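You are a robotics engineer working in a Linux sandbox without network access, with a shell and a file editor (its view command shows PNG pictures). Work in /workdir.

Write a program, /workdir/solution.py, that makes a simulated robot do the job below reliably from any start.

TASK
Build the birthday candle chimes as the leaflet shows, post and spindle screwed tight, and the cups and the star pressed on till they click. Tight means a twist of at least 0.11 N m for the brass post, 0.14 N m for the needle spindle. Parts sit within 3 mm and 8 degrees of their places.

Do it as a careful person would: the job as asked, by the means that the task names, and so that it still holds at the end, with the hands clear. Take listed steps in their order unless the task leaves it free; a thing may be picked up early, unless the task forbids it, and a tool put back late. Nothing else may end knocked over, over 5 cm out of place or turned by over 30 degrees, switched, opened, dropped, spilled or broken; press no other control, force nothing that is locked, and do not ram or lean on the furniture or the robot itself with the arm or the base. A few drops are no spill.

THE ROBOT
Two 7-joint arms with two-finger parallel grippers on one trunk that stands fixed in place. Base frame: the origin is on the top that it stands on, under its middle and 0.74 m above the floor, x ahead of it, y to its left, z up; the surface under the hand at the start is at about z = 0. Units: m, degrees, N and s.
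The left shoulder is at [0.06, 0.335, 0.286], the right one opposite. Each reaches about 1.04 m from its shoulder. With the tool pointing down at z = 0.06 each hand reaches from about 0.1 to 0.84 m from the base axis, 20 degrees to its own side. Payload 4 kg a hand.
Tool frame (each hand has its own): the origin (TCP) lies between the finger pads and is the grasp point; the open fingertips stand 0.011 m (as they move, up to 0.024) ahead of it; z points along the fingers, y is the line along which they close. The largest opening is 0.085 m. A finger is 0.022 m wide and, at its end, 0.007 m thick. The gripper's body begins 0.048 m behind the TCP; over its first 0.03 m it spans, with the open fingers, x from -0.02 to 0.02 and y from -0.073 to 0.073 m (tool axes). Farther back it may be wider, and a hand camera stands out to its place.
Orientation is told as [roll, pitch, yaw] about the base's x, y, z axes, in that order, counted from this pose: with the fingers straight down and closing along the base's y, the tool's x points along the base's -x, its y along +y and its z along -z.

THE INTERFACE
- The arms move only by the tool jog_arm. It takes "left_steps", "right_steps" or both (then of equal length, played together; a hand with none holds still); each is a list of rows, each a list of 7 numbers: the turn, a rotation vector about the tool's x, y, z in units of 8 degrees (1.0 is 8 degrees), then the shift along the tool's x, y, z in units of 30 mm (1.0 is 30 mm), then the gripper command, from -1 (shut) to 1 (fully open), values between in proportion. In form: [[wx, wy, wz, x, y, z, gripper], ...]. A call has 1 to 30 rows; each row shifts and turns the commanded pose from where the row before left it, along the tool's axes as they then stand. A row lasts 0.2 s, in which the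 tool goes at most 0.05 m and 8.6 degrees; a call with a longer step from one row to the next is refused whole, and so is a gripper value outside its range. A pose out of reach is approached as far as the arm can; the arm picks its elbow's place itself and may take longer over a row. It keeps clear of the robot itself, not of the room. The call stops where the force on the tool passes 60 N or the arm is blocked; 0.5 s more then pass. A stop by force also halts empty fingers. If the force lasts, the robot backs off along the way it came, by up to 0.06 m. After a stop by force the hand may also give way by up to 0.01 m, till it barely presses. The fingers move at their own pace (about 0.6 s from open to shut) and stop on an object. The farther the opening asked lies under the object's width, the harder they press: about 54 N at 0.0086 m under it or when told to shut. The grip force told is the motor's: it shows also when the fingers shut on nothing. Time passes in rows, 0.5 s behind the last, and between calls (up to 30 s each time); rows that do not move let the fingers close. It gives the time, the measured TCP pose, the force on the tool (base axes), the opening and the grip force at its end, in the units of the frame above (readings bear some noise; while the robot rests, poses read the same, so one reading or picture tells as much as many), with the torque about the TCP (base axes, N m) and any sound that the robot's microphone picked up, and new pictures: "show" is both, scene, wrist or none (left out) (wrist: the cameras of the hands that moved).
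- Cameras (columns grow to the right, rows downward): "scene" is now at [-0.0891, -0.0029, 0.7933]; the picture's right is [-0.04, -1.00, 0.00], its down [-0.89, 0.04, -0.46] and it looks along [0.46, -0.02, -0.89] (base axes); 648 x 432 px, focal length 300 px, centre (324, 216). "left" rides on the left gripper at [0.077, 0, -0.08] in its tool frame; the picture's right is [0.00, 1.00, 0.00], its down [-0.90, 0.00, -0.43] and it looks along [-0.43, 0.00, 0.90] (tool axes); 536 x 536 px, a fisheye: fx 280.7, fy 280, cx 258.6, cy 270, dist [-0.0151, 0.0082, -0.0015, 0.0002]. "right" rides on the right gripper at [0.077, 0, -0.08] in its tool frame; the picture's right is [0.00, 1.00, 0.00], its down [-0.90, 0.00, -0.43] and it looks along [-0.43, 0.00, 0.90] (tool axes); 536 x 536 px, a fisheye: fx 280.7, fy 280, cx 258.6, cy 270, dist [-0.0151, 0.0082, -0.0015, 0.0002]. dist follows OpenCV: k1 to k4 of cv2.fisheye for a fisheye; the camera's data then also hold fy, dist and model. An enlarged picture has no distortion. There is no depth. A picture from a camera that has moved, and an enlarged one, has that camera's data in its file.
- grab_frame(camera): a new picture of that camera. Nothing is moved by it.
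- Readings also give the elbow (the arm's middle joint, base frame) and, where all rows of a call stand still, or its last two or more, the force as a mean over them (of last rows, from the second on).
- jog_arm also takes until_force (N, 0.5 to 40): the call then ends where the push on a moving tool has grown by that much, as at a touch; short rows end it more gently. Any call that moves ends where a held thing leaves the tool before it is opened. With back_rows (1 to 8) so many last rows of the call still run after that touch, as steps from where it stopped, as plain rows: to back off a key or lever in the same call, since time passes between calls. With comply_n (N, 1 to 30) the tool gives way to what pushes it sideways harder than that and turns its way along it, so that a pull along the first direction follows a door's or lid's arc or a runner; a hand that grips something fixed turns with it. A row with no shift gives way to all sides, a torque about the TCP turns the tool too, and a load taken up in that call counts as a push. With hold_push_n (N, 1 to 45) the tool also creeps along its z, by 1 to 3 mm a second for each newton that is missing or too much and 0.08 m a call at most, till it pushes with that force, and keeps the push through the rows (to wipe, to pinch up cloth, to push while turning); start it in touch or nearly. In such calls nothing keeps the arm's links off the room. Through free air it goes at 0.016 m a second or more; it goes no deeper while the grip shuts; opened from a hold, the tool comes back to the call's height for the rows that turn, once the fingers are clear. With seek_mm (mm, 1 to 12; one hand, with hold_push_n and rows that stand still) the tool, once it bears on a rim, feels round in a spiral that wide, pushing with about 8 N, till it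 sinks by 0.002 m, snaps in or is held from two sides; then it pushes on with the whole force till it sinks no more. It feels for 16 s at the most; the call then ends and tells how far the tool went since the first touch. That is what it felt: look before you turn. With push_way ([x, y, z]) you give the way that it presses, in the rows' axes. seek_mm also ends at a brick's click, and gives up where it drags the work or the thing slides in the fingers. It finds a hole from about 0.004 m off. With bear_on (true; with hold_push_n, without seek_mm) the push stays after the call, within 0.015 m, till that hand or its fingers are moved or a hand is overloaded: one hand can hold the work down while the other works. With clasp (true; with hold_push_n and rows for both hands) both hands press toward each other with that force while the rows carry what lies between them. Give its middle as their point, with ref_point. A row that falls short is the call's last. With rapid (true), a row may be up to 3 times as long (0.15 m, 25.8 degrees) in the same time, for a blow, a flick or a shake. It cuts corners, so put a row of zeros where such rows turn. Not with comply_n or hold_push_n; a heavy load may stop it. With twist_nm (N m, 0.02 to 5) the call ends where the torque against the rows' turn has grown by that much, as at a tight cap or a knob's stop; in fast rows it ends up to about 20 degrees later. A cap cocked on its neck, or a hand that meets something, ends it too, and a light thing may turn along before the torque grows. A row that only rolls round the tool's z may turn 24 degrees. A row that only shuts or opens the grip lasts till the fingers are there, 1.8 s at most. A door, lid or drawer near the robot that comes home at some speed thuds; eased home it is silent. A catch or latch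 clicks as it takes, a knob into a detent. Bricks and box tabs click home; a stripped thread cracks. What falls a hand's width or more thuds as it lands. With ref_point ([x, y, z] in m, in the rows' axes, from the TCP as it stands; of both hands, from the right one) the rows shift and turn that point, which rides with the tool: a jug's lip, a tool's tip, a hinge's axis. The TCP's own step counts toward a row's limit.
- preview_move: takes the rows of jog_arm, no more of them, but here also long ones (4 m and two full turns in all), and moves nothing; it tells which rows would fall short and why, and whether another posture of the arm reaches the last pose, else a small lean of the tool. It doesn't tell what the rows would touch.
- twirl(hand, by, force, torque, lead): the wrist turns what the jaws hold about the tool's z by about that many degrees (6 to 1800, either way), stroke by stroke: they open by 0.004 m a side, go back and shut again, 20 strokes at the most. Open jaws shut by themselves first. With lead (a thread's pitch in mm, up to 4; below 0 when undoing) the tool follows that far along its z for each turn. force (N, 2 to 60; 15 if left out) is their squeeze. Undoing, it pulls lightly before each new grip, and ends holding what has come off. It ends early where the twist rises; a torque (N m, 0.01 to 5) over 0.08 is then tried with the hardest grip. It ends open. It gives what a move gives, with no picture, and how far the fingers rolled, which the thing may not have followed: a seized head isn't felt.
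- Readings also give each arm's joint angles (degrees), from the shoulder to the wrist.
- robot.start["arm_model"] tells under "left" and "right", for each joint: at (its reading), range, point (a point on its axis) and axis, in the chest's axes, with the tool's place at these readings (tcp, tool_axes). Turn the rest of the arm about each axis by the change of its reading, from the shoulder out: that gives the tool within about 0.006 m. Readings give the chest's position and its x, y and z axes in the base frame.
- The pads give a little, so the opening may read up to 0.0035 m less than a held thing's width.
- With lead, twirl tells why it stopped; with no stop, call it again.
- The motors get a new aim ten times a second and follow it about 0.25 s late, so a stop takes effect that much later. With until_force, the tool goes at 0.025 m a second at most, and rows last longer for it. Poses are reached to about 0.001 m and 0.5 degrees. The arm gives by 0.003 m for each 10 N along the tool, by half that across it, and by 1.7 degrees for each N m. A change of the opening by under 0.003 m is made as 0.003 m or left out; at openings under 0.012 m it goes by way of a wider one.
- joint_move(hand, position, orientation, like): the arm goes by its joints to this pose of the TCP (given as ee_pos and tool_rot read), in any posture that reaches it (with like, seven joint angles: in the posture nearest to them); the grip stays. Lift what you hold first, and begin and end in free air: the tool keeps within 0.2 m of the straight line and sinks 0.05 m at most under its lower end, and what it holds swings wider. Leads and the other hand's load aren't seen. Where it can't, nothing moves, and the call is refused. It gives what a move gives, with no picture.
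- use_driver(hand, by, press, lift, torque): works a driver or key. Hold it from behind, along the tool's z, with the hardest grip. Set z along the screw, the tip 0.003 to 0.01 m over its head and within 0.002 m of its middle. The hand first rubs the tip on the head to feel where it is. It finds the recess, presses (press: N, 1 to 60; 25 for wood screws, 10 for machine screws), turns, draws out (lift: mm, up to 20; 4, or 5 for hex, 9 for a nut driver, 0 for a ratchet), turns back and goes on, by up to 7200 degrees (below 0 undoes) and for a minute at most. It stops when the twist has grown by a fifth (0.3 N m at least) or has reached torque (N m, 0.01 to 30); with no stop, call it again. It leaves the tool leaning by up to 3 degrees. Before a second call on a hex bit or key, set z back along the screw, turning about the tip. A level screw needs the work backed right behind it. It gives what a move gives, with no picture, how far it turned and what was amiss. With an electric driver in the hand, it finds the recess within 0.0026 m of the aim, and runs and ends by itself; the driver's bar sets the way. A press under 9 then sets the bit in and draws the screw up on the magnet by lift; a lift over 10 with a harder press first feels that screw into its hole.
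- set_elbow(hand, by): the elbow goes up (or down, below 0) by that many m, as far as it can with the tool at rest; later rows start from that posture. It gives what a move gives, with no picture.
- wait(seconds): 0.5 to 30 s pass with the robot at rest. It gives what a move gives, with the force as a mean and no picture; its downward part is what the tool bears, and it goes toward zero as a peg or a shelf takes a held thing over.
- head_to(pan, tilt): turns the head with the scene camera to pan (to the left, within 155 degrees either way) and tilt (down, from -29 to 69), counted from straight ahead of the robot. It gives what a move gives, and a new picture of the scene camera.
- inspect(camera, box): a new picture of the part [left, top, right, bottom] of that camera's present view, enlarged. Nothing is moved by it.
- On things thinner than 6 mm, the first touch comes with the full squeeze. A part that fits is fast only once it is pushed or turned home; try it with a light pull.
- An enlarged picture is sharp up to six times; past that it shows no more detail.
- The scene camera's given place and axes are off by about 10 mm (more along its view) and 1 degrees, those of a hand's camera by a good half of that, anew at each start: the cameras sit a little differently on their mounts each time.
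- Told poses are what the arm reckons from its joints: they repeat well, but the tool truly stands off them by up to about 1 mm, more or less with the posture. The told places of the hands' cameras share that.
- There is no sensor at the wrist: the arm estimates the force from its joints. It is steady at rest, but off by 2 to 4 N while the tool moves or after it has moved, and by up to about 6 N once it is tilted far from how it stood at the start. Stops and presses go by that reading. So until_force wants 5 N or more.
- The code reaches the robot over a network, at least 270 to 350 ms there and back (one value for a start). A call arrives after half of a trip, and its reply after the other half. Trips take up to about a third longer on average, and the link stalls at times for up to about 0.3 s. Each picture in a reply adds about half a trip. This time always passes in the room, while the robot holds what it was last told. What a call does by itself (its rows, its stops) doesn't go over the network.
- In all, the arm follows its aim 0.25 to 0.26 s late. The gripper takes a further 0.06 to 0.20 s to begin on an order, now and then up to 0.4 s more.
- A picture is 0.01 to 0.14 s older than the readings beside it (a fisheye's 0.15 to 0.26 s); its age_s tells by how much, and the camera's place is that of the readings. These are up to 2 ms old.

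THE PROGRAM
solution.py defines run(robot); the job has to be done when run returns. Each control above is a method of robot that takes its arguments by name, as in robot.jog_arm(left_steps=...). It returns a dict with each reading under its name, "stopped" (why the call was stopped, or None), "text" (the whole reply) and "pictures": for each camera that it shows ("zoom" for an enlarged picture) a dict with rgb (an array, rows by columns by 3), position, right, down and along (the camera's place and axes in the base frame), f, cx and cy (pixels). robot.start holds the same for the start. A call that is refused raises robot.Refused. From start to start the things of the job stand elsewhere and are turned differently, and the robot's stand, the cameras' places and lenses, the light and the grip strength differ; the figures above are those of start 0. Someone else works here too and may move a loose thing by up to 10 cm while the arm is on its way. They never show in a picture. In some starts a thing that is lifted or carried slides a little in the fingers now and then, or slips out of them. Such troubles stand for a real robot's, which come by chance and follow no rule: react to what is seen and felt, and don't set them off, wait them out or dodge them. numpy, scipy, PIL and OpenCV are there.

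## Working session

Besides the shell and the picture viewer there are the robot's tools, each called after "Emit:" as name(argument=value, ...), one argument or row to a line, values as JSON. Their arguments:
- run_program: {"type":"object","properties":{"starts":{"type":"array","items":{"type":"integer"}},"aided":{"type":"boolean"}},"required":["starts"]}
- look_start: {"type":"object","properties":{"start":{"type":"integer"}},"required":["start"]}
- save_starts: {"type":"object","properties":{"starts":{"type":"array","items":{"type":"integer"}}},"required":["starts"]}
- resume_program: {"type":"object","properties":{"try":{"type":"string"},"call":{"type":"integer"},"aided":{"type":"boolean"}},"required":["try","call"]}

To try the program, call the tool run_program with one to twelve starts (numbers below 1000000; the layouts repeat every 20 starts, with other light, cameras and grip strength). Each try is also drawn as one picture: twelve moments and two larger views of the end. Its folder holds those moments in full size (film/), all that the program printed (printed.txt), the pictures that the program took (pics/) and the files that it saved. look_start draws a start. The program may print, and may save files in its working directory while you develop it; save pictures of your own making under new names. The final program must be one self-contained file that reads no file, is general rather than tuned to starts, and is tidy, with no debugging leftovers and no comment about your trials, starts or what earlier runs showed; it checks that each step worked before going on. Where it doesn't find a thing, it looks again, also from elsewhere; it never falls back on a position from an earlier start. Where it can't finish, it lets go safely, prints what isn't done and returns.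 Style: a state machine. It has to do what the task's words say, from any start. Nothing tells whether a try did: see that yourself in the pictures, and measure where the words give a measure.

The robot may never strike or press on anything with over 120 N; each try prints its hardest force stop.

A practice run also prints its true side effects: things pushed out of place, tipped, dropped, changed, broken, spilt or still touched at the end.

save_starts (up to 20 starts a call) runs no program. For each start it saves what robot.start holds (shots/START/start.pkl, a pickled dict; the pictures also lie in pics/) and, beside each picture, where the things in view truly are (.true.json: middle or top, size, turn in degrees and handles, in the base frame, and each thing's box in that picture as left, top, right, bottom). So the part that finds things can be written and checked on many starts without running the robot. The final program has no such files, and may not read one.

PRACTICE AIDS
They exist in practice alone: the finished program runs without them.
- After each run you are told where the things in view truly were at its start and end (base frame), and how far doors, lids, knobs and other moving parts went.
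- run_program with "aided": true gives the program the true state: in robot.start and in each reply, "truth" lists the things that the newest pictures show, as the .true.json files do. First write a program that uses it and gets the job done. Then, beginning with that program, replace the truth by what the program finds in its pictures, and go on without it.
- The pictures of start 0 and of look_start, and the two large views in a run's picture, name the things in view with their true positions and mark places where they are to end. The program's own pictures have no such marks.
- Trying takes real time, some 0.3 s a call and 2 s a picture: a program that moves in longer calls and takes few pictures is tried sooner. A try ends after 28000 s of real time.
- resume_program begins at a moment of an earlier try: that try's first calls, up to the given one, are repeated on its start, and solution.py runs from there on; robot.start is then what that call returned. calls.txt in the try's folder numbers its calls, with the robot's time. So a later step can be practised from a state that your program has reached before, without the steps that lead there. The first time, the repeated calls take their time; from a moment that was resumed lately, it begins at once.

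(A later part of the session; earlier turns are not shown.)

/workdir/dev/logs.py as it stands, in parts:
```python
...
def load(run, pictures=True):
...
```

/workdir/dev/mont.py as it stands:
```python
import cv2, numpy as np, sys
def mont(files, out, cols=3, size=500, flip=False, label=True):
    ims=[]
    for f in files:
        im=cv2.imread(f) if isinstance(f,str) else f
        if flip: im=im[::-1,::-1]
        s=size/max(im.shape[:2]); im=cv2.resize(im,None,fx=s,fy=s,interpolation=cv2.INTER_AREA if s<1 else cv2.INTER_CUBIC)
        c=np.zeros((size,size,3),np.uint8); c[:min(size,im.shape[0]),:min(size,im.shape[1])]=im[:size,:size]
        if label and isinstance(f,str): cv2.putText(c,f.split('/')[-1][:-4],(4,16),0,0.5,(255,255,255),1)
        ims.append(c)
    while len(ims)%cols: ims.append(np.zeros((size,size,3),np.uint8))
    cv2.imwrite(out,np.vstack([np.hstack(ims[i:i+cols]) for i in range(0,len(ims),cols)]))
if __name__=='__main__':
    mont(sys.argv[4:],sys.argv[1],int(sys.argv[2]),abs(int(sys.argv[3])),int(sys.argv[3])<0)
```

```bash
cd /workdir && python3 dev/mont.py /tmp/o.png 2 900 runs/017_start0/film.png shots/2/pics/000_scene.png; ls runs/017_start0/film; python3 -c "
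import json
for t in json.load(open('/workdir/shots/0/pics/000_scene.true.json'))['things']: print(t['name'],t['centre'],t['size'],t['yaw'],t['tilt'])" | sort | uniq | head -40
```

```text
00_632s.png
01_632s.png
02_664s.png
03_664s.png
04_664s.png
05_701s.png
06_701s.png
07_739s.png
08_739s.png
09_739s.png
10_739s.png
11_739s.png
blue chime base [0.216, 0.05, 0.019] [0.17, 0.17, 0.038] 171.0 0
brass candle cup [0.182, 0.217, 0.017] [0.036, 0.036, 0.033] 95.0 0
brass candle cup [0.197, 0.421, 0.017] [0.036, 0.036, 0.033] 106.0 0
brass candle cup [0.348, 0.437, 0.015] [0.036, 0.036, 0.033] -27.0 41
brass candle cup [0.441, 0.328, 0.017] [0.036, 0.036, 0.033] -118.0 0
brass post [0.346, -0.143, 0.061] [0.022, 0.022, 0.097] -97.0 0
brass vane wheel [0.416, -0.301, 0.053] [0.128, 0.128, 0.094] -91.0 7
copper bell [0.199, -0.207, 0.016] [0.036, 0.036, 0.02] 64.0 21
copper bell [0.468, -0.134, 0.016] [0.036, 0.036, 0.02] 99.0 23
needle spindle [0.234, -0.419, 0.008] [0.022, 0.022, 0.088] 11.0 97
red chime candle [0.358, 0.387, 0.051] [0.013, 0.013, 0.09] -88.0 0
red chime candle [0.361, 0.327, 0.051] [0.013, 0.013, 0.09] -88.0 0
red chime candle [0.363, 0.267, 0.051] [0.013, 0.013, 0.09] -88.0 0
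red chime candle [0.365, 0.207, 0.051] [0.013, 0.013, 0.09] -88.0 0
steel bell bracket [0.256, -0.177, 0.039] [0.104, 0.022, 0.034] -97.0 0
yellow star [0.313, -0.151, 0.018] [0.038, 0.014, 0.048] 92.0 97
```

```bash
cd /workdir; ls; ls dev dev/src; wc -l dev/src/*; cat dev/src/a_head.py dev/src/b_shapes.py dev/src/c_parts.py
```

```text
dev
layouts.txt
pics
runs
shots
solution.py
start0
dev:
cal0.py
data.py
ed.py
fix0.pkl
fixes.pkl
found.pkl
geo.py
geo2.py
geo3.py
lib0.py
lib1.py
logs.py
mock.py
models1.py
mont.py
recorder.py
shapefit.py
src
src_ctx3
src_ctx4
survey_exp.py
true_poses.pkl
v0.py

dev/src:
a_head.py
b_shapes.py
c_parts.py
d_vision.py
e_fit.py
f_search.py
g_hand.py
h_plan.py
i_job.py
   99 dev/src/a_head.py
  150 dev/src/b_shapes.py
  136 dev/src/c_parts.py
   70 dev/src/d_vision.py
  110 dev/src/e_fit.py
  189 dev/src/f_search.py
  292 dev/src/g_hand.py
  161 dev/src/h_plan.py
  501 dev/src/i_job.py
 1708 total
"""Builds the birthday candle chimes.

The hand cameras find each part by matching its outline. A planner picks a grasp that is clear of
the surroundings both where the part lies and where it goes. A state machine works through the
leaflet's steps and checks each of them before it goes on.

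Poses are 4 x 4 matrices in the base frame, in metres. Shapes are written in millimetres, with z
up from the part's foot.
"""
import contextlib
import functools
import itertools
import math
import re
from collections import namedtuple
from dataclasses import dataclass
from enum import Enum

import cv2
import numpy as np
from numpy.linalg import inv, norm
from scipy.optimize import least_squares
from scipy.spatial.transform import Rotation

MM = 0.001
X, Y, Z = np.eye(3)
HERE = np.eye(4)
DOWN = np.diag([-1.0, 1, -1, 1])


# Poses

def rot(axes, degrees):
    return Rotation.from_euler(axes, degrees, degrees=True).as_matrix()


def frame(place=(0, 0, 0), turn=HERE[:3, :3]):
    pose = np.eye(4)
    pose[:3, :3], pose[:3, 3] = turn, place
    return pose


def turned(axes, degrees):
    return frame(turn=rot(axes, degrees))


def apply(pose, points):
    return np.asarray(points) @ pose[:3, :3].T + pose[:3, 3]


def unit(vectors):
    return vectors / (norm(vectors, axis=-1, keepdims=True) + 1e-12)


def raised(pose, height):
    return frame(height * Z) @ pose


def nudge(pose, twist):
    """The pose shifted and turned about its own origin, along the axes it is given in."""
    return frame(pose[:3, 3] + twist[:3], Rotation.from_rotvec(twist[3:]).as_matrix() @ pose[:3, :3])


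def between(a, b):
    """The twist that nudges pose a into pose b."""
    return np.r_[b[:3, 3] - a[:3, 3], Rotation.from_matrix(b[:3, :3] @ a[:3, :3].T).as_rotvec()]


def wrap(degrees, period=360):
    return (degrees + period / 2) % period - period / 2


def heading(vector):
    return np.degrees(np.arctan2(vector[1], vector[0]))


def angle(a, b):
    return np.degrees(np.arctan2(norm(np.cross(a, b), axis=-1), (a * b).sum(-1)))


def swing(a, b):
    """The least turn, as a rotation vector, that takes direction a to direction b."""
    return unit(np.cross(a, b)) * np.radians(angle(a, b))


def tipped(pose, a, b):
    """The pose with the least turn about its origin that takes direction a to direction b."""
    return nudge(pose, np.r_[0, 0, 0, swing(a, b)])


def apart(a, b):
    """How many mm and degrees two poses differ by."""
    twist = between(a, b)
    return norm(twist[:3]) / MM, np.degrees(norm(twist[3:]))


def ring(radius, degrees):
    turn = np.radians(degrees)
    return np.c_[radius * np.cos(turn), radius * np.sin(turn)]


# Shapes

def along_lines(starts, ends, gap):
    """Points about a gap apart on the lines, and the direction of the line at each."""
    counts = np.ceil(norm(ends - starts, axis=1) / gap).astype(int)
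    line = np.repeat(np.arange(len(counts)), counts)
    share = (np.arange(len(line)) - (np.cumsum(counts) - counts)[line] + 0.5) / counts[line]
    spans = (ends - starts)[line]
    return starts[line] + share[:, None] * spans, unit(spans)


def on_circles(radii, heights, gap):
    """Points about a gap apart on circles about z, their outward directions and their circles."""
    counts = np.where(radii > 0, np.clip(2 * np.pi * radii / gap, 8, 240), 0).astype(int)
    circle = np.repeat(np.arange(len(counts)), counts)
    turn = 2 * np.pi * (np.arange(len(circle)) - (np.cumsum(counts) - counts)[circle]) / counts[circle]
    outward = np.c_[np.cos(turn), np.sin(turn), 0 * turn]
    return outward * radii[circle, None] + heights[circle, None] * Z, outward, circle


def through_box(points, eye, low, high):
    """Where the sight lines from the points to the eye enter and leave a box, and their directions."""
    ways = unit(eye - points) + 1e-12
    a, b = (low - points) / ways, (high - points) / ways
    near = np.maximum(np.minimum(a, b).max(-1), 0.4 * MM)
    far = np.minimum(np.maximum(a, b).min(-1), norm(eye - points, axis=-1))
    return near, far, ways


class Solid:
    """A body made from a flat outline. It lies between the corners low and high of its own frame."""
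    CELL = 0.2 * MM

    def __init__(self, outline, pose, low, high):
        self.pose, self.back, self.low, self.high = pose, inv(pose), low, high
        self.corner = outline.min(0) - 4 * self.CELL
        cells = (outline - self.corner) / self.CELL
        mask = np.zeros((cells.max(0)[::-1] + 5).astype(int), np.uint8)
        cv2.fillPoly(mask, [np.round(cells * 16).astype(np.int32)], 1, shift=4)
        self.mask = cv2.erode(mask, np.ones((3, 3), np.uint8)) > 0

    def in_outline(self, a, b):
        column = np.clip((a - self.corner[0]) / self.CELL + 0.5, 0, self.mask.shape[1] - 1)
        row = np.clip((b - self.corner[1]) / self.CELL + 0.5, 0, self.mask.shape[0] - 1)
        return self.mask[row.astype(int), column.astype(int)]

    def hides(self, points, eye):
        points = apply(self.back, points)
        near, far, ways = through_box(points, apply(self.back, eye), self.low, self.high)
        hit = far > near
        if hit.any():
            near, depth = near[hit, None], (far - near)[hit, None]
            steps = near + depth * np.linspace(0.01, 0.99, int(np.clip(depth.max() / MM, 3, 40)))
            hit[hit] = self.inside(points[hit, None] + steps[..., None] * ways[hit, None]).any(1)
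        return hit


class Lathe(Solid):
    """A turned body. Its profile of (radius, height) runs out along the foot, up, and in again."""

    def __init__(self, profile, pose=HERE):
        self.profile = np.array(profile) * MM
        (_, bottom), (radius, top) = self.profile.min(0), self.profile.max(0)
        outline = np.vstack([self.profile, self.profile[::-1] * [-1, 1]])
        super().__init__(outline, pose, np.array([-radius, -radius, bottom]), np.array([radius, radius, top]))
        self.normals = unit(np.diff(self.profile, axis=0))[:, ::-1] * [1, -1]
        self.sharp = (self.normals[1:] * self.normals[:-1]).sum(1) < np.cos(np.radians(33))

    def inside(self, points):
        return self.in_outline(np.hypot(points[..., 0], points[..., 1]), points[..., 2])

    def edges(self, eye, gap):
        points, outward, circle = on_circles(*self.profile[1:-1].T, gap)
        sight = np.c_[((eye - points) * outward).sum(1), eye[2] - points[:, 2]]
        before, after = ((sight * self.normals[circle + k]).sum(1) > 0 for k in (0, 1))
        shown = np.where(self.sharp[circle], before | after, before != after)
        level = (self.profile[:-1] * self.normals).sum(1) - self.normals[:, 1] * eye[2]
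        cosine = level / (self.normals[:, 0] * np.hypot(eye[0], eye[1]) + 1e-12)
        sides = np.tile(np.flatnonzero(np.abs(cosine) < 1), 2)
        turn = heading(eye) + np.degrees(np.arccos(cosine[sides])) * np.repeat([-1, 1], len(sides) // 2)
        ends = (np.c_[ring(self.profile[k, 0], turn), self.profile[k, 1]] for k in (sides, sides + 1))
        flanks, ways = along_lines(*ends, gap)
        return np.vstack([points[shown], flanks]), np.vstack([np.cross(Z, outward[shown]), ways])

    def surface(self, gap):
        section = np.vstack([self.profile, along_lines(self.profile[:-1], self.profile[1:], gap)[0]])
        return on_circles(*section.T, gap)[0]


class Prism(Solid):
    """A plate with an outline of (x, y) between two heights."""

    def __init__(self, outline, bottom, top, pose=HERE):
        outline = np.array(outline) * MM
        super().__init__(outline, pose, np.r_[outline.min(0), bottom * MM], np.r_[outline.max(0), top * MM])
        lower, upper = (np.c_[outline, np.full(len(outline), z * MM)] for z in (bottom, top))
        lines = [(upper, np.roll(upper, 1, 0))]
        if top - bottom > 1:
            lines += [(lower, np.roll(lower, 1, 0)), (lower, upper)]
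        self.starts, self.ends = map(np.vstack, zip(*lines))

    def inside(self, points):
        return self.in_outline(points[..., 0], points[..., 1]) & (
            np.abs(2 * points[..., 2] - self.low[2] - self.high[2]) < self.high[2] - self.low[2] - self.CELL)

    def edges(self, eye, gap):
        return along_lines(self.starts, self.ends, gap)

    def surface(self, gap):
        x, y = np.mgrid[self.low[0] + gap / 2:self.high[0]:gap, self.low[1] + gap / 2:self.high[1]:gap]
        x, y = x[self.in_outline(x, y)], y[self.in_outline(x, y)]
        faces = [np.c_[x, y, np.full(len(x), z)] for z in (self.low[2], self.high[2])]
        return np.vstack([self.starts, self.edges(None, gap)[0], *faces])


class Shape:
    """Solids that belong together."""

    def __init__(self, *solids):
        self.solids = solids
        self.points = np.vstack([apply(solid.pose, solid.surface(4 * MM)) for solid in solids])
        self.middle = (self.points.min(0) + self.points.max(0)) / 2
        self.radius = norm(self.points - self.middle, axis=1).max()

    def hides(self, points, eye):
        hidden = np.zeros(len(points), bool)
        if (norm(np.cross(unit(points - eye), self.middle - eye), axis=1) < self.radius).any():
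            for solid in self.solids:
                hidden[~hidden] = solid.hides(points[~hidden], eye)
        return hidden

    def edges(self, eye, gap):
        """Points on the outlines and creases that the eye sees, and the edge's direction at each."""
        found = []
        for solid in self.solids:
            points, ways = solid.edges(apply(solid.back, eye), gap)
            found.append((apply(solid.pose, points), ways @ solid.pose[:3, :3].T))
        points, ways = map(np.vstack, zip(*found))
        seen = ~self.hides(points, eye)
        return points[seen], ways[seen]


def oblong(length, width):
    return np.array([(-1, -1), (1, -1), (1, 1), (-1, 1)]) * (length / 2, width / 2)


def at(x, y, z=0):
    return frame(np.array([x, y, z]) * MM)


# The parts

Grip = namedtuple("Grip", "low high width squeeze turns", defaults=[range(0, 360, 15)])
Grip.__doc__ = """The stretch of a part's axis that the pads close on, its width there and how much less to open,
in mm, and the turns about the axis at which the fingers may close."""


@dataclass(eq=False)
class Kind:
    name: str
    shape: Shape
    count: int = 1
    tints: tuple = ()
    usual: tuple = ((0, 0),)  # roll and pitch of the ways it lies in the kit
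    rests: tuple = ((0, 0),)  # roll and pitch of the ways it can lie on a flat top
    holder: float = 0  # the height at which it stands in its holder, in mm
    period: float = 0  # the turn about z after which it looks the same; 0 for a turned part
    grip: Grip = None


BRASS, COPPER, RED, WHITE, BLUE = range(5)
HOLES = [at(*place) for place in ring(60, [45, 135, 225, 315])]
PINS = [at(44, 0), at(-44, 0)]
VANE = [(7, -2.1), (58.3, -17.2), (64.4, 0), (58.3, 17.2), (7, 2.1)]
STRIKER = [(0, 0), (1.3, 0.3), (2.2, 1.3), (2.5, 2.5), (2.2, 3.7), (1.3, 4.7), (0, 5)]

BASE = Kind("base", Shape(
    Lathe([(0, 0), (85, 0), (85, 20.5), (84.6, 21.6), (83.5, 22), (0, 22)]),
    Lathe([(0, 22), (14, 22), (14, 26), (3, 26), (3, 37), (2, 38), (0, 38)]),
    *(Lathe([(0, 21.9), (6, 22), (0, 22.1)], hole) for hole in HOLES)),
    tints=(BLUE,), period=90)
POST = Kind("post", Shape(
    Lathe([(0, 0), (11, 0), (11, 18), (6.5, 18), (6.5, 67), (11, 67), (11, 80), (3, 80), (3, 96), (2, 97), (0, 97)])),
    tints=(BRASS,), rests=((0, 0), (0, 90)), holder=12, grip=Grip(67, 80, 22, 6))
CUP = Kind("cup", Shape(
    Lathe([(0, 0), (3.7, 0), (5, 1.3), (5, 12), (18, 12), (18, 13.5), (10, 13.5), (10, 33), (8.3, 33), (7, 31.7),
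           (7, 14), (0, 14)])),
    count=4, tints=(BRASS,), usual=((0, 0), (0, 41)), rests=((0, 0), (0, 41), (0, 112), (0, 180)),
    grip=Grip(14, 33, 20, 6))
CANDLE = Kind("candle", Shape(
    Lathe([(0, 0), (6.5, 0), (6.5, 74), (1.2, 82.7), (0, 83)])),
    count=4, tints=(RED,), rests=((0, 0), (0, 90)), holder=6, grip=Grip(48, 74, 13, 3))
BRACKET = Kind("bracket", Shape(
    Prism(oblong(103.5, 13.5), 0.5, 4.5),
    Lathe([(0, 1), (4.1, 1), (4.1, 0), (11, 0), (11, 8), (4.1, 8), (4.1, 1.1), (0, 1.1)]),
    *(Lathe([(0, 4.5), (6, 4.5), (6, 8), (2, 8), (2, 33.5), (0, 33.5)], pin) for pin in PINS)),
    tints=(WHITE,), rests=((0, 0), (110, 0)), holder=22, period=180, grip=Grip(0, 8, 22, 6, (0, 180)))
SPINDLE = Kind("spindle", Shape(
    Lathe([(0, 0), (11.2, 0), (11.2, 19.5), (2.5, 19.5), (2.5, 84), (0.5, 88), (0, 88)])),
    tints=(BRASS, WHITE), usual=((0, 97),), rests=((0, 0), (0, 97)), grip=Grip(0, 19.5, 22.4, 7))
BELL = Kind("bell", Shape(
    Lathe([(0, 0), (18, 0), (18, 8), (16.6, 12.6), (12, 17), (3, 19.5), (2.7, 18.3), (2.7, 5), (0, 5)])),
    count=2, tints=(COPPER,), usual=((0, 0), (0, 24)), rests=((0, 0), (0, 165)), grip=Grip(0, 8, 36, 3.5))
WHEEL = Kind("wheel", Shape(
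    Lathe([(0, 52), (8, 52), (8, 86.5), (2.5, 86.5), (2.5, 94), (0, 94)]),
    *(Prism(VANE, -0.3, 0.3, at(0, 0, 61.5) @ turned("xz", [25, turn])) for turn in range(0, 360, 45)),
    *(Lathe(STRIKER, at(*place)) for place in ring(63, [45, 135, 225, 315]))),
    tints=(BRASS,), rests=((0, 0), (0, 155)), holder=18, period=90, grip=Grip(70, 86, 16, 6))
STAR = Kind("star", Shape(
    Prism(ring(np.tile([20, 9], 5), range(90, 450, 36)) + (0, 27.8), -2.8, 2.8, turned("x", 90)),
    Lathe([(0, 9), (2.6, 9), (2.6, 0), (7, 0), (7, 14), (4, 20), (0, 20)])),
    tints=(BRASS,), usual=((97, 0), (97, 25), (97, -25)), rests=((0, 0), (97, 0)), period=180,
    grip=Grip(10.5, 12.7, 23.6, 4.6, (90, 270)))

# The board's origin is under the bracket, the rack's in the middle of the row of candles.
BOARD = Kind("board", Shape(
    Prism(oblong(270, 225), 0, 12, at(65, 77.5)),
    *(Prism(oblong(8, 40), 12, 22, at(x, 0)) for x in (-37, 37)),
    *(Lathe([(0, 12), (2.5, 12), (2.5, top), (0, top)], at(x, y))
      for x, y, top in [(-45, 155, 22), (20, 75, 20), (100, 0, 26), (165, 0, 26), (120, 115, 92)])),
    period=360)
RACK = Kind("rack", Shape(
    Prism(oblong(240, 150), 0, 22, at(0, -40)),
    *(Lathe([(0, 21.9), (5.7, 22), (0, 22.1)], at(x, -80)) for x in (-90, -30, 30, 90))),
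    period=360)
SLABS = BASE, BOARD, RACK


@dataclass(eq=False)
class Step:
    """A step of the leaflet. Heights are in mm above the part's final place."""
    kind: Kind
    carrier: Kind
    places: list
    entry: float  # where the part first meets its carrier
    loose: float = 0  # where it sits till it is pressed or screwed home
    hold: Grip = None  # how it is held from above for that
    twist: float = 0  # the least twist of a tight thread, in N m


STEPS = [
    Step(POST, BASE, [at(0, 0, 26)], 12, 3, Grip(67, 80, 22, 3), 0.11),
    Step(CUP, BASE, [hole @ at(0, 0, 13) for hole in HOLES], 9, 1, Grip(14.5, 33, 20, 10)),
    Step(CANDLE, CUP, [at(0, 0, 14)], 19),
    Step(BRACKET, POST, [at(0, 0, 80)], 17),
    Step(SPINDLE, POST, [at(0, 0, 88)], 9, 6, Grip(36, 70, 5, 5), 0.14),
    Step(BELL, BRACKET, [pin @ at(0, 0, 8) for pin in PINS], 26),
    Step(WHEEL, SPINDLE, [at(0, 0, 14)], 22),
    Step(STAR, WHEEL, [at(0, 0, 86)], 8, 1, Grip(21.5, 45, 5.6, 5.6, (0, 180))),
]


class Seat(namedtuple("Seat", "step carrier number")):
    @property
    def pose(self):
        return self.carrier.pose @ self.step.places[self.number]


@dataclass(eq=False)
class Thing:
    kind: Kind
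    pose: np.ndarray
    seat: Seat = None
    fast: bool = False
    setbacks: int = 0

    @property
    def middle(self):
        return apply(self.pose, self.kind.shape.middle)

    @property
    def points(self):
        return apply(self.pose, self.kind.shape.points)


def ground(things, points):
    """The height of the table, or of the slab that lies on it, under each point."""
    heights = np.zeros(points.shape[:-1])
    for thing in things:
        if thing.kind in SLABS:
            slab = thing.kind.shape.solids[0]
            local = apply(inv(thing.pose @ slab.pose), points) * [1.03, 1.03, 0] + slab.high[2] / 2 * Z
            heights = np.maximum(heights, slab.inside(local) * slab.high[2])
    return heights
```

```bash
cd /workdir; cat dev/src/g_hand.py dev/src/h_plan.py
```

```text
# The hands

ROOM = 9  # how many mm wider than a part the fingers open
NEAR = 35  # how many mm short of a part the hand stops for a last look


class Trouble(Exception):
    """Something did not go as planned."""


def fingertip(opening):
    """How many mm the fingertips stand ahead of the TCP."""
    return np.interp(opening, [21, 38, 60, 85], [23.5, 22.7, 19.1, 10.9])


class Hand:
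    """Boxes in the tool's frame that hold the hand between two openings, its load and all that is behind them.

    A box is given by its least and greatest x, its least and greatest y to either side, and its front.
    """

    def __init__(self, closed, opened, load=None):
        inner, outer, tip = closed / 2, opened / 2, fingertip(closed)
        boxes = [(-11, 11, inner, outer + 7.5, tip), (-7.5, 7.5, inner, outer + 14, tip - 6.5),
                 (-14, 14, inner, outer + 32, tip - 38), (-22, 22, -77, 77, -46),
                 (-58, 102, -20, 20, -78), (-42, 42, -42, 42, -95), (-47, 82, -52, 52, -126)]
        self.boxes = np.array(boxes, np.float32) * MM
        if load is not None:
            (left, _, _), (right, side, front) = load.min(0), np.maximum(load, load * [1, -1, 1]).max(0)
            self.boxes = np.vstack([self.boxes, np.float32([left, right, -side, side, front])])
        self.corners = np.array([(x, side * y, box[4]) for box in self.boxes
                                 for x in box[:2] for y in box[2:4] for side in (1, -1)])

    def corners_at(self, tools):
        return self.corners @ np.swapaxes(tools[..., :3, :3], -1, -2) + tools[..., None, :3, 3]

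    def gaps(self, tools, points):
        """For each pose of the tool, how far the nearest of the points lies outside the boxes."""
        gaps, points = [], np.float32(points.T)
        for some in np.array_split(np.float32(tools), len(tools) // 20 + 1):
            x, y, z = np.moveaxis(np.swapaxes(some[:, :3, :3], 1, 2) @ (points - some[:, :3, 3:]), 1, 0)
            y = np.abs(y)
            outside = (functools.reduce(np.maximum, (x0 - x, x - x1, y0 - y, y - y1, z - front))
                       for x0, x1, y0, y1, front in self.boxes)
            gaps.append(functools.reduce(np.minimum, outside).min(1, initial=1))
        return np.concatenate(gaps)

    def hides(self, points, eye):
        hidden = np.zeros(len(points), bool)
        for (x0, x1, y0, y1, front), side in itertools.product(self.boxes[:4], (1, -1)):
            near, far, _ = through_box(points, eye, np.array([x0 - MM, side * (y0 - MM / 2), -0.08]),
                                       np.array([x1 + MM, side * (y1 + MM), front + MM]))
            hidden |= far > near
        return hidden


def crowding(margin):
    """No cost from a margin of 1 upward, and an endless one where there is no margin."""
    return np.where(margin > 0, 2 * (1 - np.minimum(margin, 1)) ** 2, np.inf)


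def lean_and_yaw(tool):
    lean = swing(-Z, tool[:3, 2])
    return lean, heading(Rotation.from_rotvec(-lean).apply(-tool[:3, 0]))


def stepped(start, end, shift, turn):
    """Poses on the straight way to the end, at most so many mm and degrees apart."""
    twist, (far, round_) = between(start, end), apart(start, end)
    count = max(1, math.ceil(far / shift), math.ceil(round_ / turn))
    return [nudge(start, twist * k / count) for k in range(1, count + 1)]


class Arm:
    UPPER, FORE, HAND = 0.421, 0.3145, 0.3095
    CRUISE = 0.125

    def __init__(self, robot, side):
        self.robot, self.side, self.sign = robot, side, 1 if side == "left" else -1
        self.shoulder = np.array([0.06, 0.335 * self.sign, 0.286])
        self.home = frame([0.3, 0.55 * self.sign, 0.34]) @ turned("z", 180) @ DOWN
        self.opening, self.load, self.held, self.snapped, self.calibrated = 85, None, None, False, False
        self.note(robot.start)
        self.lens = robot.start["pictures"][side]
        axes = Rotation.from_matrix(np.transpose([self.lens[axis] for axis in ("right", "down", "along")]))
        self.camera = inv(self.pose) @ frame(self.lens["position"], axes.as_matrix())

    def note(self, reply):
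        """Takes in a reply's readings."""
        def reading(name):
            return np.array(reply[f"{self.side}_{name}"], float)

        self.pose = frame(reading("ee_pos"), rot("xyz", reading("tool_rot"))) @ DOWN
        self.width, self.squeeze = reading("width") / MM, reading("finger_force")
        self.force, self.torque = reading("contact_force"), reading("ft_torque")
        self.roll = self.sign * reading("joint angles")[6]
        self.snapped |= bool(re.search(r"heard:.*(snap|click)", reply.get("text", "")))
        if self.load:
            self.load.pose = self.pose @ self.held
            if self.squeeze < 4 or self.width < self.opening + 0.5:
                lost, self.load = self.load, None
                raise Trouble(f"the {lost.kind.name} has left the fingers")

    def close_on(self, grip):
        self.open_to(grip.width - grip.squeeze)
        if self.squeeze < 5 or abs(self.width - grip.width) > 3:
            raise Trouble(f"the fingers closed to {self.width:.0f} mm instead of {grip.width:.0f} mm")

    def take(self, part, grasp):
        """Counts the part as held. Closing has centred it between the fingers."""
        self.load, self.held = part, inv(grasp)
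        self.held[[0, 2], 3] += (inv(self.pose) @ part.pose @ grasp)[[0, 2], 3]

    @property
    def hand(self):
        return Hand(self.width, self.width, apply(self.held, self.load.kind.shape.points) if self.load else None)

    # Moving

    def row(self, turn=(0, 0, 0), shift=(0, 0, 0), opening=None):
        grip = (self.opening if opening is None else opening) / 42.5 - 1
        return [float(value) for value in (*np.divide(turn, 8), *np.divide(shift, 30), grip)]

    def rows(self, path, shift, turn):
        poses = [self.pose]
        for end in path:
            poses += stepped(poses[-1], end, shift, turn)
        twists = (between(HERE, inv(a) @ b) for a, b in zip(poses, poses[1:]))
        return [self.row(np.degrees(twist[3:]), twist[:3] / MM) for twist in twists]

    def jog(self, rows, **options):
        """Plays the rows. Tells why they were stopped, if they were."""
        for first in range(0, len(rows), 30):
            reply = self.robot.jog_arm(**{f"{self.side}_steps": rows[first:first + 30]}, **options)
            self.note(reply)
            if reply["stopped"]:
                return reply["stopped"]
        return None

    def move(self, *path, pace=46):
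        stopped = self.jog(self.rows(path, pace, 8.3))
        if stopped or max(apart(self.pose, path[-1])) > 5:
            raise Trouble(f"the {self.side} hand did not get there: {stopped or 'it fell short'}")

    def settle(self, goal):
        """Goes to a goal close by, and once more if it misses by much."""
        self.move(goal, pace=8)
        if norm(between(self.pose, goal)[:2]) > 0.35 * MM:
            self.move(goal)

    def feel(self, *path, pace=1.5, force=6):
        """Goes along the path till the tool touches something. Tells whether it did."""
        return bool(self.jog(self.rows(path, pace, 2), until_force=force))

    def rolls(self, degrees):
        count = math.ceil(abs(degrees) / 23.9)
        return [self.row(turn=(0, 0, degrees / count)) for _ in range(count)]

    def push(self, force, **options):
        """Presses straight down."""
        self.jog([self.row()] * 5, hold_push_n=force, push_way=(-self.pose[2, :3]).tolist(), **options)

    def open_to(self, opening):
        if opening != self.opening:
            self.opening = opening
            self.jog([self.row()])

    def let_go(self, opening):
        self.load = None
        self.open_to(opening)

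    def back_off(self):
        self.move(self.pose @ at(0, 0, -NEAR), pace=12)

    def twist_about(self, axis):
        """The torque on the resting tool about an upright axis through the point."""
        return (self.torque + np.cross(self.pose[:3, 3] - axis, self.force))[2]

    # Finding the way

    def wrist(self, tools):
        return tools[..., :3, 3] - self.HAND * tools[..., :3, 2] - self.shoulder

    def wrist_angles(self, tools):
        """How far the wrist is bent and rolled when the elbow is up."""
        wrist = self.wrist(tools)
        reach, way = norm(wrist, axis=-1, keepdims=True), unit(wrist)
        along = (self.UPPER ** 2 - self.FORE ** 2 + reach ** 2) / (2 * reach)
        forearm = wrist - along * way - unit(Z - way * way[..., 2:]) * np.sqrt(np.maximum(self.UPPER ** 2 - along ** 2, 0))
        hinge = np.cross(tools[..., :3, 2], forearm)
        return angle(forearm, tools[..., :3, 2]), heading([(hinge * tools[..., :3, k]).sum(-1) for k in (1, 0)])

    def strain(self, tools):
        """How awkward each pose of the tool is for the arm; endless where it is out of reach."""
        wrist, (bend, roll) = self.wrist(tools), self.wrist_angles(tools)
        reach = norm(wrist, axis=-1)
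        margins = [(reach - 0.25) / 0.06, (0.73 - reach) / 0.07, (112 - bend) / 25, bend / 30, (165 - abs(roll)) / 45,
                   (norm(wrist[..., :2], axis=-1) - 0.04) / 0.12,
                   (wrist[..., 0] + np.maximum(self.sign * wrist[..., 1] - 0.1, 0)) / 0.15]
        return crowding(np.array(margins)).sum(0)

    def arc(self, start, end):
        """Poses that carry the wrist round the shoulder, turning the way that keeps its roll in range."""
        (lean, yaw), (last_lean, last_yaw) = lean_and_yaw(start), lean_and_yaw(end)
        first, last = (complex(*self.wrist(pose)[:2]) for pose in (start, end))
        arcs = []
        for turn in wrap(last_yaw - yaw) + np.array([0, 360, -360]):
            poses = []
            for share in np.linspace(0, 1, 9):
                leaning = Rotation.from_rotvec(lean + share * (last_lean - lean)).as_matrix()
                pose = frame(turn=leaning @ rot("z", yaw + share * turn)) @ DOWN
                wrist = first * (last / first) ** share
                pose[:3, 3] = self.shoulder + [wrist.real, wrist.imag, 0] + self.HAND * pose[:3, 2]
                pose[2, 3] = start[2, 3] + share * (end[2, 3] - start[2, 3])
                poses.append(pose)
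            rolls = np.unwrap(self.wrist_angles(np.array(poses))[1], period=360)
            arcs.append((abs(self.roll + rolls[-1] - rolls[0]) + abs(turn) / 20, poses))
        return np.array(min(arcs, key=lambda arc: arc[0])[1])

    def way_up(self, tool, obstacles):
        """The pose, or one behind it, from which the hand can rise clear of things."""
        backs = [tool @ at(0, 0, -distance) for distance in (0, 30, 60, 100)]
        for pose in backs:
            column = np.array([raised(pose, height) for height in np.arange(0.01, 0.2, 0.02)])
            if self.hand.gaps(column, obstacles).min() > 0.008 or angle(tool[:3, 2], -Z) < 3:
                return pose
        return backs[-1]

    def way(self, goal, obstacles):
        """Poses that lead up, over the things and down to the goal."""
        start, end, hand = self.way_up(self.pose, obstacles), self.way_up(goal, obstacles), self.hand
        arc = self.arc(start, end)
        arc[:, 2, 3] += np.maximum(self.CRUISE - hand.corners_at(arc)[..., 2].min(1), 0)
        for height in np.arange(0.1, 0.44, 0.02):
            arc[:, 2, 3] = np.maximum(arc[:, 2, 3], height)
            poses = np.array([pose for a, b in zip(arc, arc[1:]) for pose in stepped(a, b, 25, 12)] + [arc[0]])
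            if hand.gaps(poses, obstacles[obstacles[:, 2] > 0.09]).min() > 0.015:
                break
        path = [self.pose]
        for pose in start, *arc, end, goal:
            if max(apart(path[-1], pose)) > 12 or pose is goal:
                path.append(pose)
        return path[1:]

    def reaches(self, *path):
        try:
            preview = self.robot.preview_move(**{f"{self.side}_steps": self.rows(path, 1000, 90)})
        except self.robot.Refused:
            return False
        return "every row is in reach" in preview["text"]

    def unwind(self, obstacles):
        """Brings the arm back into its elbow-up posture, high above the table."""
        high = self.way_up(self.pose, obstacles)
        self.jog(self.rows([high, raised(high, max(0, 0.38 - high[2, 3]))], 46, 8.3))
        place = self.shoulder * [1, 1, 0] + [0.28, 0, 0.4]
        self.note(self.robot.joint_move(hand=self.side, position=place.tolist(), orientation=[0, 0, 180],
                                        like=[0, 20, 0, 90, 0, 70, 0]))

    def travel(self, goals, obstacles):
        """Goes to the first of the goals that it can reach, and tells which that is."""
        for stuck in False, True:
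            if stuck and goals:
                self.unwind(obstacles)
            for number, goal in enumerate(goals):
                path = self.way(goal, obstacles)
                if self.reaches(*path):
                    self.move(*path)
                    return number
        raise Trouble(f"the {self.side} arm finds no way there")

    # Looking

    def vantage(self, spot, distance, slant, yaw, lean=0):
        """The tool's pose from which the camera sees the spot so far off and so many degrees toward the fingers."""
        seen = self.camera[:3, 3] + distance * rot("y", -slant) @ Z
        return frame(spot) @ turned("yz", [-lean, yaw]) @ DOWN @ frame(-seen)

    def look(self, spot, span):
        """An enlarged picture of what lies about the spot."""
        local = apply(inv(self.pose @ self.camera), spot)
        rays = (local[:2] + ring(span / 2 * math.sqrt(2), [45, 135, 225, 315])) / max(local[2], 0.02)
        pixels = unit(rays) * np.arctan(norm(rays, axis=1, keepdims=True)) * self.lens["f"] + (self.lens["cx"], self.lens["cy"])
        size = min(self.lens["rgb"].shape[:2])
        half = int(np.clip(np.abs(pixels - pixels.mean(0)).mean(), size / 12, size / 2))
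        column, row = np.clip(pixels.mean(0), half, size - half).astype(int).tolist()
        reply = self.robot.inspect(camera=self.side, box=[column - half, row - half, column + half, row + half])
        picture = reply["pictures"]["zoom"]
        return View(picture["rgb"], self.pose @ self.camera, picture["f"], (picture["cx"] - 0.5, picture["cy"] - 0.5),
                    [(Hand(self.width, self.width), self.pose)])


# Planning grasps

Plan = namedtuple("Plan", "cost arm grip grasp place")
Plan.__doc__ = """How to pick a part up: the tool's pose in the part's frame, and at the seat if it can go there."""
TURNS = np.arange(0, 360, 15)
SLANTS = -30, -15, 0, 15, 30, 45, 52, 60, 68, 75, 90


def grasp(grip, turn, slant, across, depth):
    """The tool's pose in a part's frame.

    The tool is turned about the part's axis and slanted from it. The middle of the gripped
    stretch lies so many mm across the pads and so deep between them.
    """
    return (at(0, 0, (grip.low + grip.high) / 2) @ turned("yz", [slant, turn]) @ DOWN
            @ at(-across, 0, depth - fingertip(grip.width)))


def from_the_top(grip, turn):
    return grasp(grip, turn, 0, 0, (grip.high - grip.low) / 2)


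@functools.cache
def grasps(kind, slants):
    """The tool's poses in the part's frame by turn and style, and what each costs for being a poor hold."""
    grip, points = kind.grip, kind.shape.points
    stretch = np.linspace(grip.low, grip.high, 20)[:, None] * MM * Z
    styles, costs = [], []
    for slant, across, depth in itertools.product(slants, (0, -4, 4, -7, 7, -9, 9), (-1, 0.5, 2, 3, 4.5, 6, 8, 12)):
        style = grasp(grip, 0, slant, across, depth)
        x, _, z = apply(inv(style), stretch).T / MM
        inset = np.minimum(11 - np.abs(x), fingertip(grip.width) - z)
        covered = np.clip(inset / 4, 0, 1).mean() * max(1, (grip.high - grip.low) / 16)
        if covered > 0.3:
            styles.append(style)
            costs.append(2 * max(0, 1 - covered) + (across / 12) ** 2 + 0.3 * (slant < 0))
    tools = np.array([turned("z", turn) for turn in TURNS])[:, None] @ styles
    hand, gaps = Hand(grip.width + 6, grip.width + ROOM), np.full(tools.shape[:2], -1.0)
    for row, turn in enumerate(TURNS):
        if turn in grip.turns:
            own = apply(turned("z", -turn), points)
            own[np.abs(own[:, 1]) < (grip.width / 2 + 0.3) * MM, 1] = 0
            gaps[row] = hand.gaps(np.array(styles), own) if kind.period or not row else gaps[0]
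    return tools, costs + crowding((gaps - 0.3 * MM) / (2 * MM))


class Surroundings:
    """What the hand has to keep clear of."""

    def __init__(self, things, cards):
        self.things = things
        points = np.vstack([np.zeros((0, 3)), *(thing.points for thing in things)])
        self.sides = np.array([points[:, 1].min(initial=0) - 0.02, points[:, 1].max(initial=0) + 0.02])
        self.points = np.vstack([points[points[:, 2] > 2 * MM], cards])
        self.coarse = self.points[np.unique(np.round(self.points / 0.008), axis=0, return_index=True)[1]]

    def near(self, spot):
        """The points that a hand at the spot could meet: all close ones, and fewer of the tall far ones."""
        distances = norm(self.coarse - spot, axis=1)
        far = (distances > 0.05) & (distances < 0.3) & (self.coarse[:, 2] > max(0.026, spot[2] - 0.04))
        return np.vstack([self.points[norm(self.points - spot, axis=1) < 0.055], self.coarse[far]])

    def costs(self, arm, grip, tools, costs=0):
        """What it costs to have the hand on a part at each of the poses; endless where it cannot be.

        Nothing is known of the table beyond the kit's sides, so the hand keeps high there if it can.
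        """
        hand, lean = Hand(grip.width, grip.width + ROOM), angle(tools[..., :3, 2], -Z)
        corners = hand.corners_at(tools)
        beyond = np.maximum(self.sides[0] - corners[..., 1], corners[..., 1] - self.sides[1]) * (corners[..., 2] < 0.14)
        costs = (costs + arm.strain(tools) + np.where(lean < 80, (lean / 50) ** 2, np.inf)
                 + (beyond.max(-1).clip(0) / 0.05) ** 2 + ((0.08 - corners[..., 0].min(-1)).clip(0) / 0.05) ** 2)
        gaps = corners[..., 2].min(-1)
        hopeful = (gaps > 0) & np.isfinite(costs)
        if hopeful.any():
            spot = apply(tools[hopeful][costs[hopeful].argmin()], 0.015 * Z)
            heights = corners[hopeful][..., 2] - ground(self.things, corners[hopeful])
            gaps[hopeful] = np.minimum(heights.min(-1), hand.gaps(tools[hopeful], self.near(spot)))
        return costs + crowding(hopeful * (gaps - 0.7 * MM) / (3.5 * MM))


def best_apart(costs, tools, count):
    """The indices of up to so many cheap poses, no two of them turned nearly alike."""
    costs = costs.copy()
    for _ in range(count):
        best = np.unravel_index(costs.argmin(), costs.shape)
        if np.isfinite(costs[best]):
            yield best
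            costs[(tools[..., :3, :3] * tools[best][:3, :3]).sum((-1, -2)) > 1 + 2 * math.cos(math.radians(25))] = np.inf


def easiest(arm, tools, costs):
    """The few best of the tool's poses. Of two that cost the same, the one with less rolling comes first."""
    return [tools[best] for best in best_apart(costs + abs(arm.wrist_angles(tools)[1] - arm.roll) / 300, tools, 4)]


def spins(kind):
    """Which turns about its axis a part may have in its seat."""
    return TURNS % 90 == 0 if kind.period else TURNS >= 0


def levelled(part):
    """The part's pose. A turned part is taken to lie with its y axis level."""
    axis = part.pose[:3, 2]
    return part.pose if part.kind.period else frame(part.pose[:3, 3], rot("yz", [angle(axis, Z), heading(axis)]))


def plans(arm, part, seat, around):
    """Grasps that suit both where the part lies and its seat."""
    grip, (tools, costs) = part.kind.grip, grasps(part.kind, SLANTS)
    picks, places = levelled(part) @ tools, raised(seat.pose, seat.step.loose * MM) @ tools
    picking = around.costs(arm, grip, picks, costs)
    placing = around.costs(arm, grip, places, np.where(np.isfinite(picking.min(0)), 0, np.inf))
    first, last = arm.wrist_angles(picks)[1], arm.wrist_angles(places)[1]
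    both = picking[:, None] + placing + (abs(first - arm.roll)[:, None] + abs(last - first[:, None])) / 400
    turns = np.arange(len(TURNS))
    both[~spins(part.kind)[turns - turns[:, None]]] = np.inf
    for turn, style in best_apart(both.min(1), picks, 4):
        costs = both[turn, :, style]
        yield Plan(costs.min(), arm, grip, inv(part.pose) @ picks[turn, style], places[costs.argmin(), style])


def pinches(arm, part, around):
    """Grasps from above wherever the pads meet a part from opposite sides. They serve to lay it elsewhere."""
    points, found = part.points, []
    for turn, across, height in itertools.product(TURNS, range(-28, 29, 4), (2.5, 5, 9)):
        tip = frame([*part.middle[:2], points[:, 2].min() + height * MM]) @ turned("z", turn) @ DOWN @ at(across, 0)
        x, y, z = apply(inv(tip), points).T / MM
        met, near = (abs(x) < 8) & (z < -1.5), (abs(x) < 13) & (z < 1)
        if met.any() and 10 < np.ptp(y[near]) < np.ptp(y[met]) + 1:
            low, high = y[met].min(), y[met].max()
            first, second = (np.c_[x, z][met & (abs(y - side) < 0.8)].mean(0) for side in (low, high))
            skew = norm(first - second) / (high - low)
            if skew < 0.25:
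                grip, tool = Grip(0, 0, high - low, 4), tip @ at(0, (low + high) / 2, -fingertip(high - low))
                cost = 4 * skew + (across / 25) ** 2 + ((first + second)[0] / 16) ** 2 + height / 10
                found.append(Plan(around.costs(arm, grip, tool[None], cost)[0], arm, grip, inv(part.pose) @ tool, None))
    if found:
        for best, in best_apart(np.array([plan.cost for plan in found]), np.array([plan.grasp for plan in found]), 4):
            yield found[best]


def lay_downs(arm, part, turn, around):
    """Poses of the tool that put a held part, so turned, down in the open and heading so that it is easy to take up."""
    base = next(thing for thing in around.things if thing.kind is BASE)
    spots = np.mgrid[0.18:0.46:0.03, around.sides[0] + 0.06:base.middle[1] + 0.1:0.03, :1].reshape(3, -1).T
    rims = ground(around.things, spots[:, None] + np.c_[ring(part.kind.shape.radius + 0.02, TURNS), 0 * TURNS])
    spots[:, 2] = rims[:, 0]
    spots = spots[(np.ptp(rims, axis=1) == 0) & (norm(spots - base.middle, axis=1) > 0.11)]
    rooms = [norm((around.coarse - spot)[around.coarse[:, 2] > spot[2] + 2 * MM, :2], axis=1).min(initial=0.1) for spot in spots]
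    spots = spots[np.argsort(-np.array(rooms), kind="stable")[:40]]
    yaws = np.array([turned("z", yaw) for yaw in TURNS])
    lying, grip = resting(part.kind, turn, 0), Grip(0, 0, arm.width, 0)
    again = turned("yz", [angle(turn[:, 2], Z) / 2, heading(turn[:, 2])]) @ DOWN
    tools = np.array([frame(spot) @ yaws @ lying @ inv(arm.held) for spot in spots]).reshape(-1, len(TURNS), 4, 4)
    costs = [around.costs(arm, grip, raised(downs, 4 * MM)) + crowding((room - part.kind.shape.radius) / 0.04)
             + np.minimum(around.costs(arm, grip, frame(spot + 0.035 * Z) @ yaws @ again), 10)
             for spot, downs, room in zip(spots, tools, sorted(rooms, reverse=True))]
    return easiest(arm, tools, np.array(costs)) if costs else []
```

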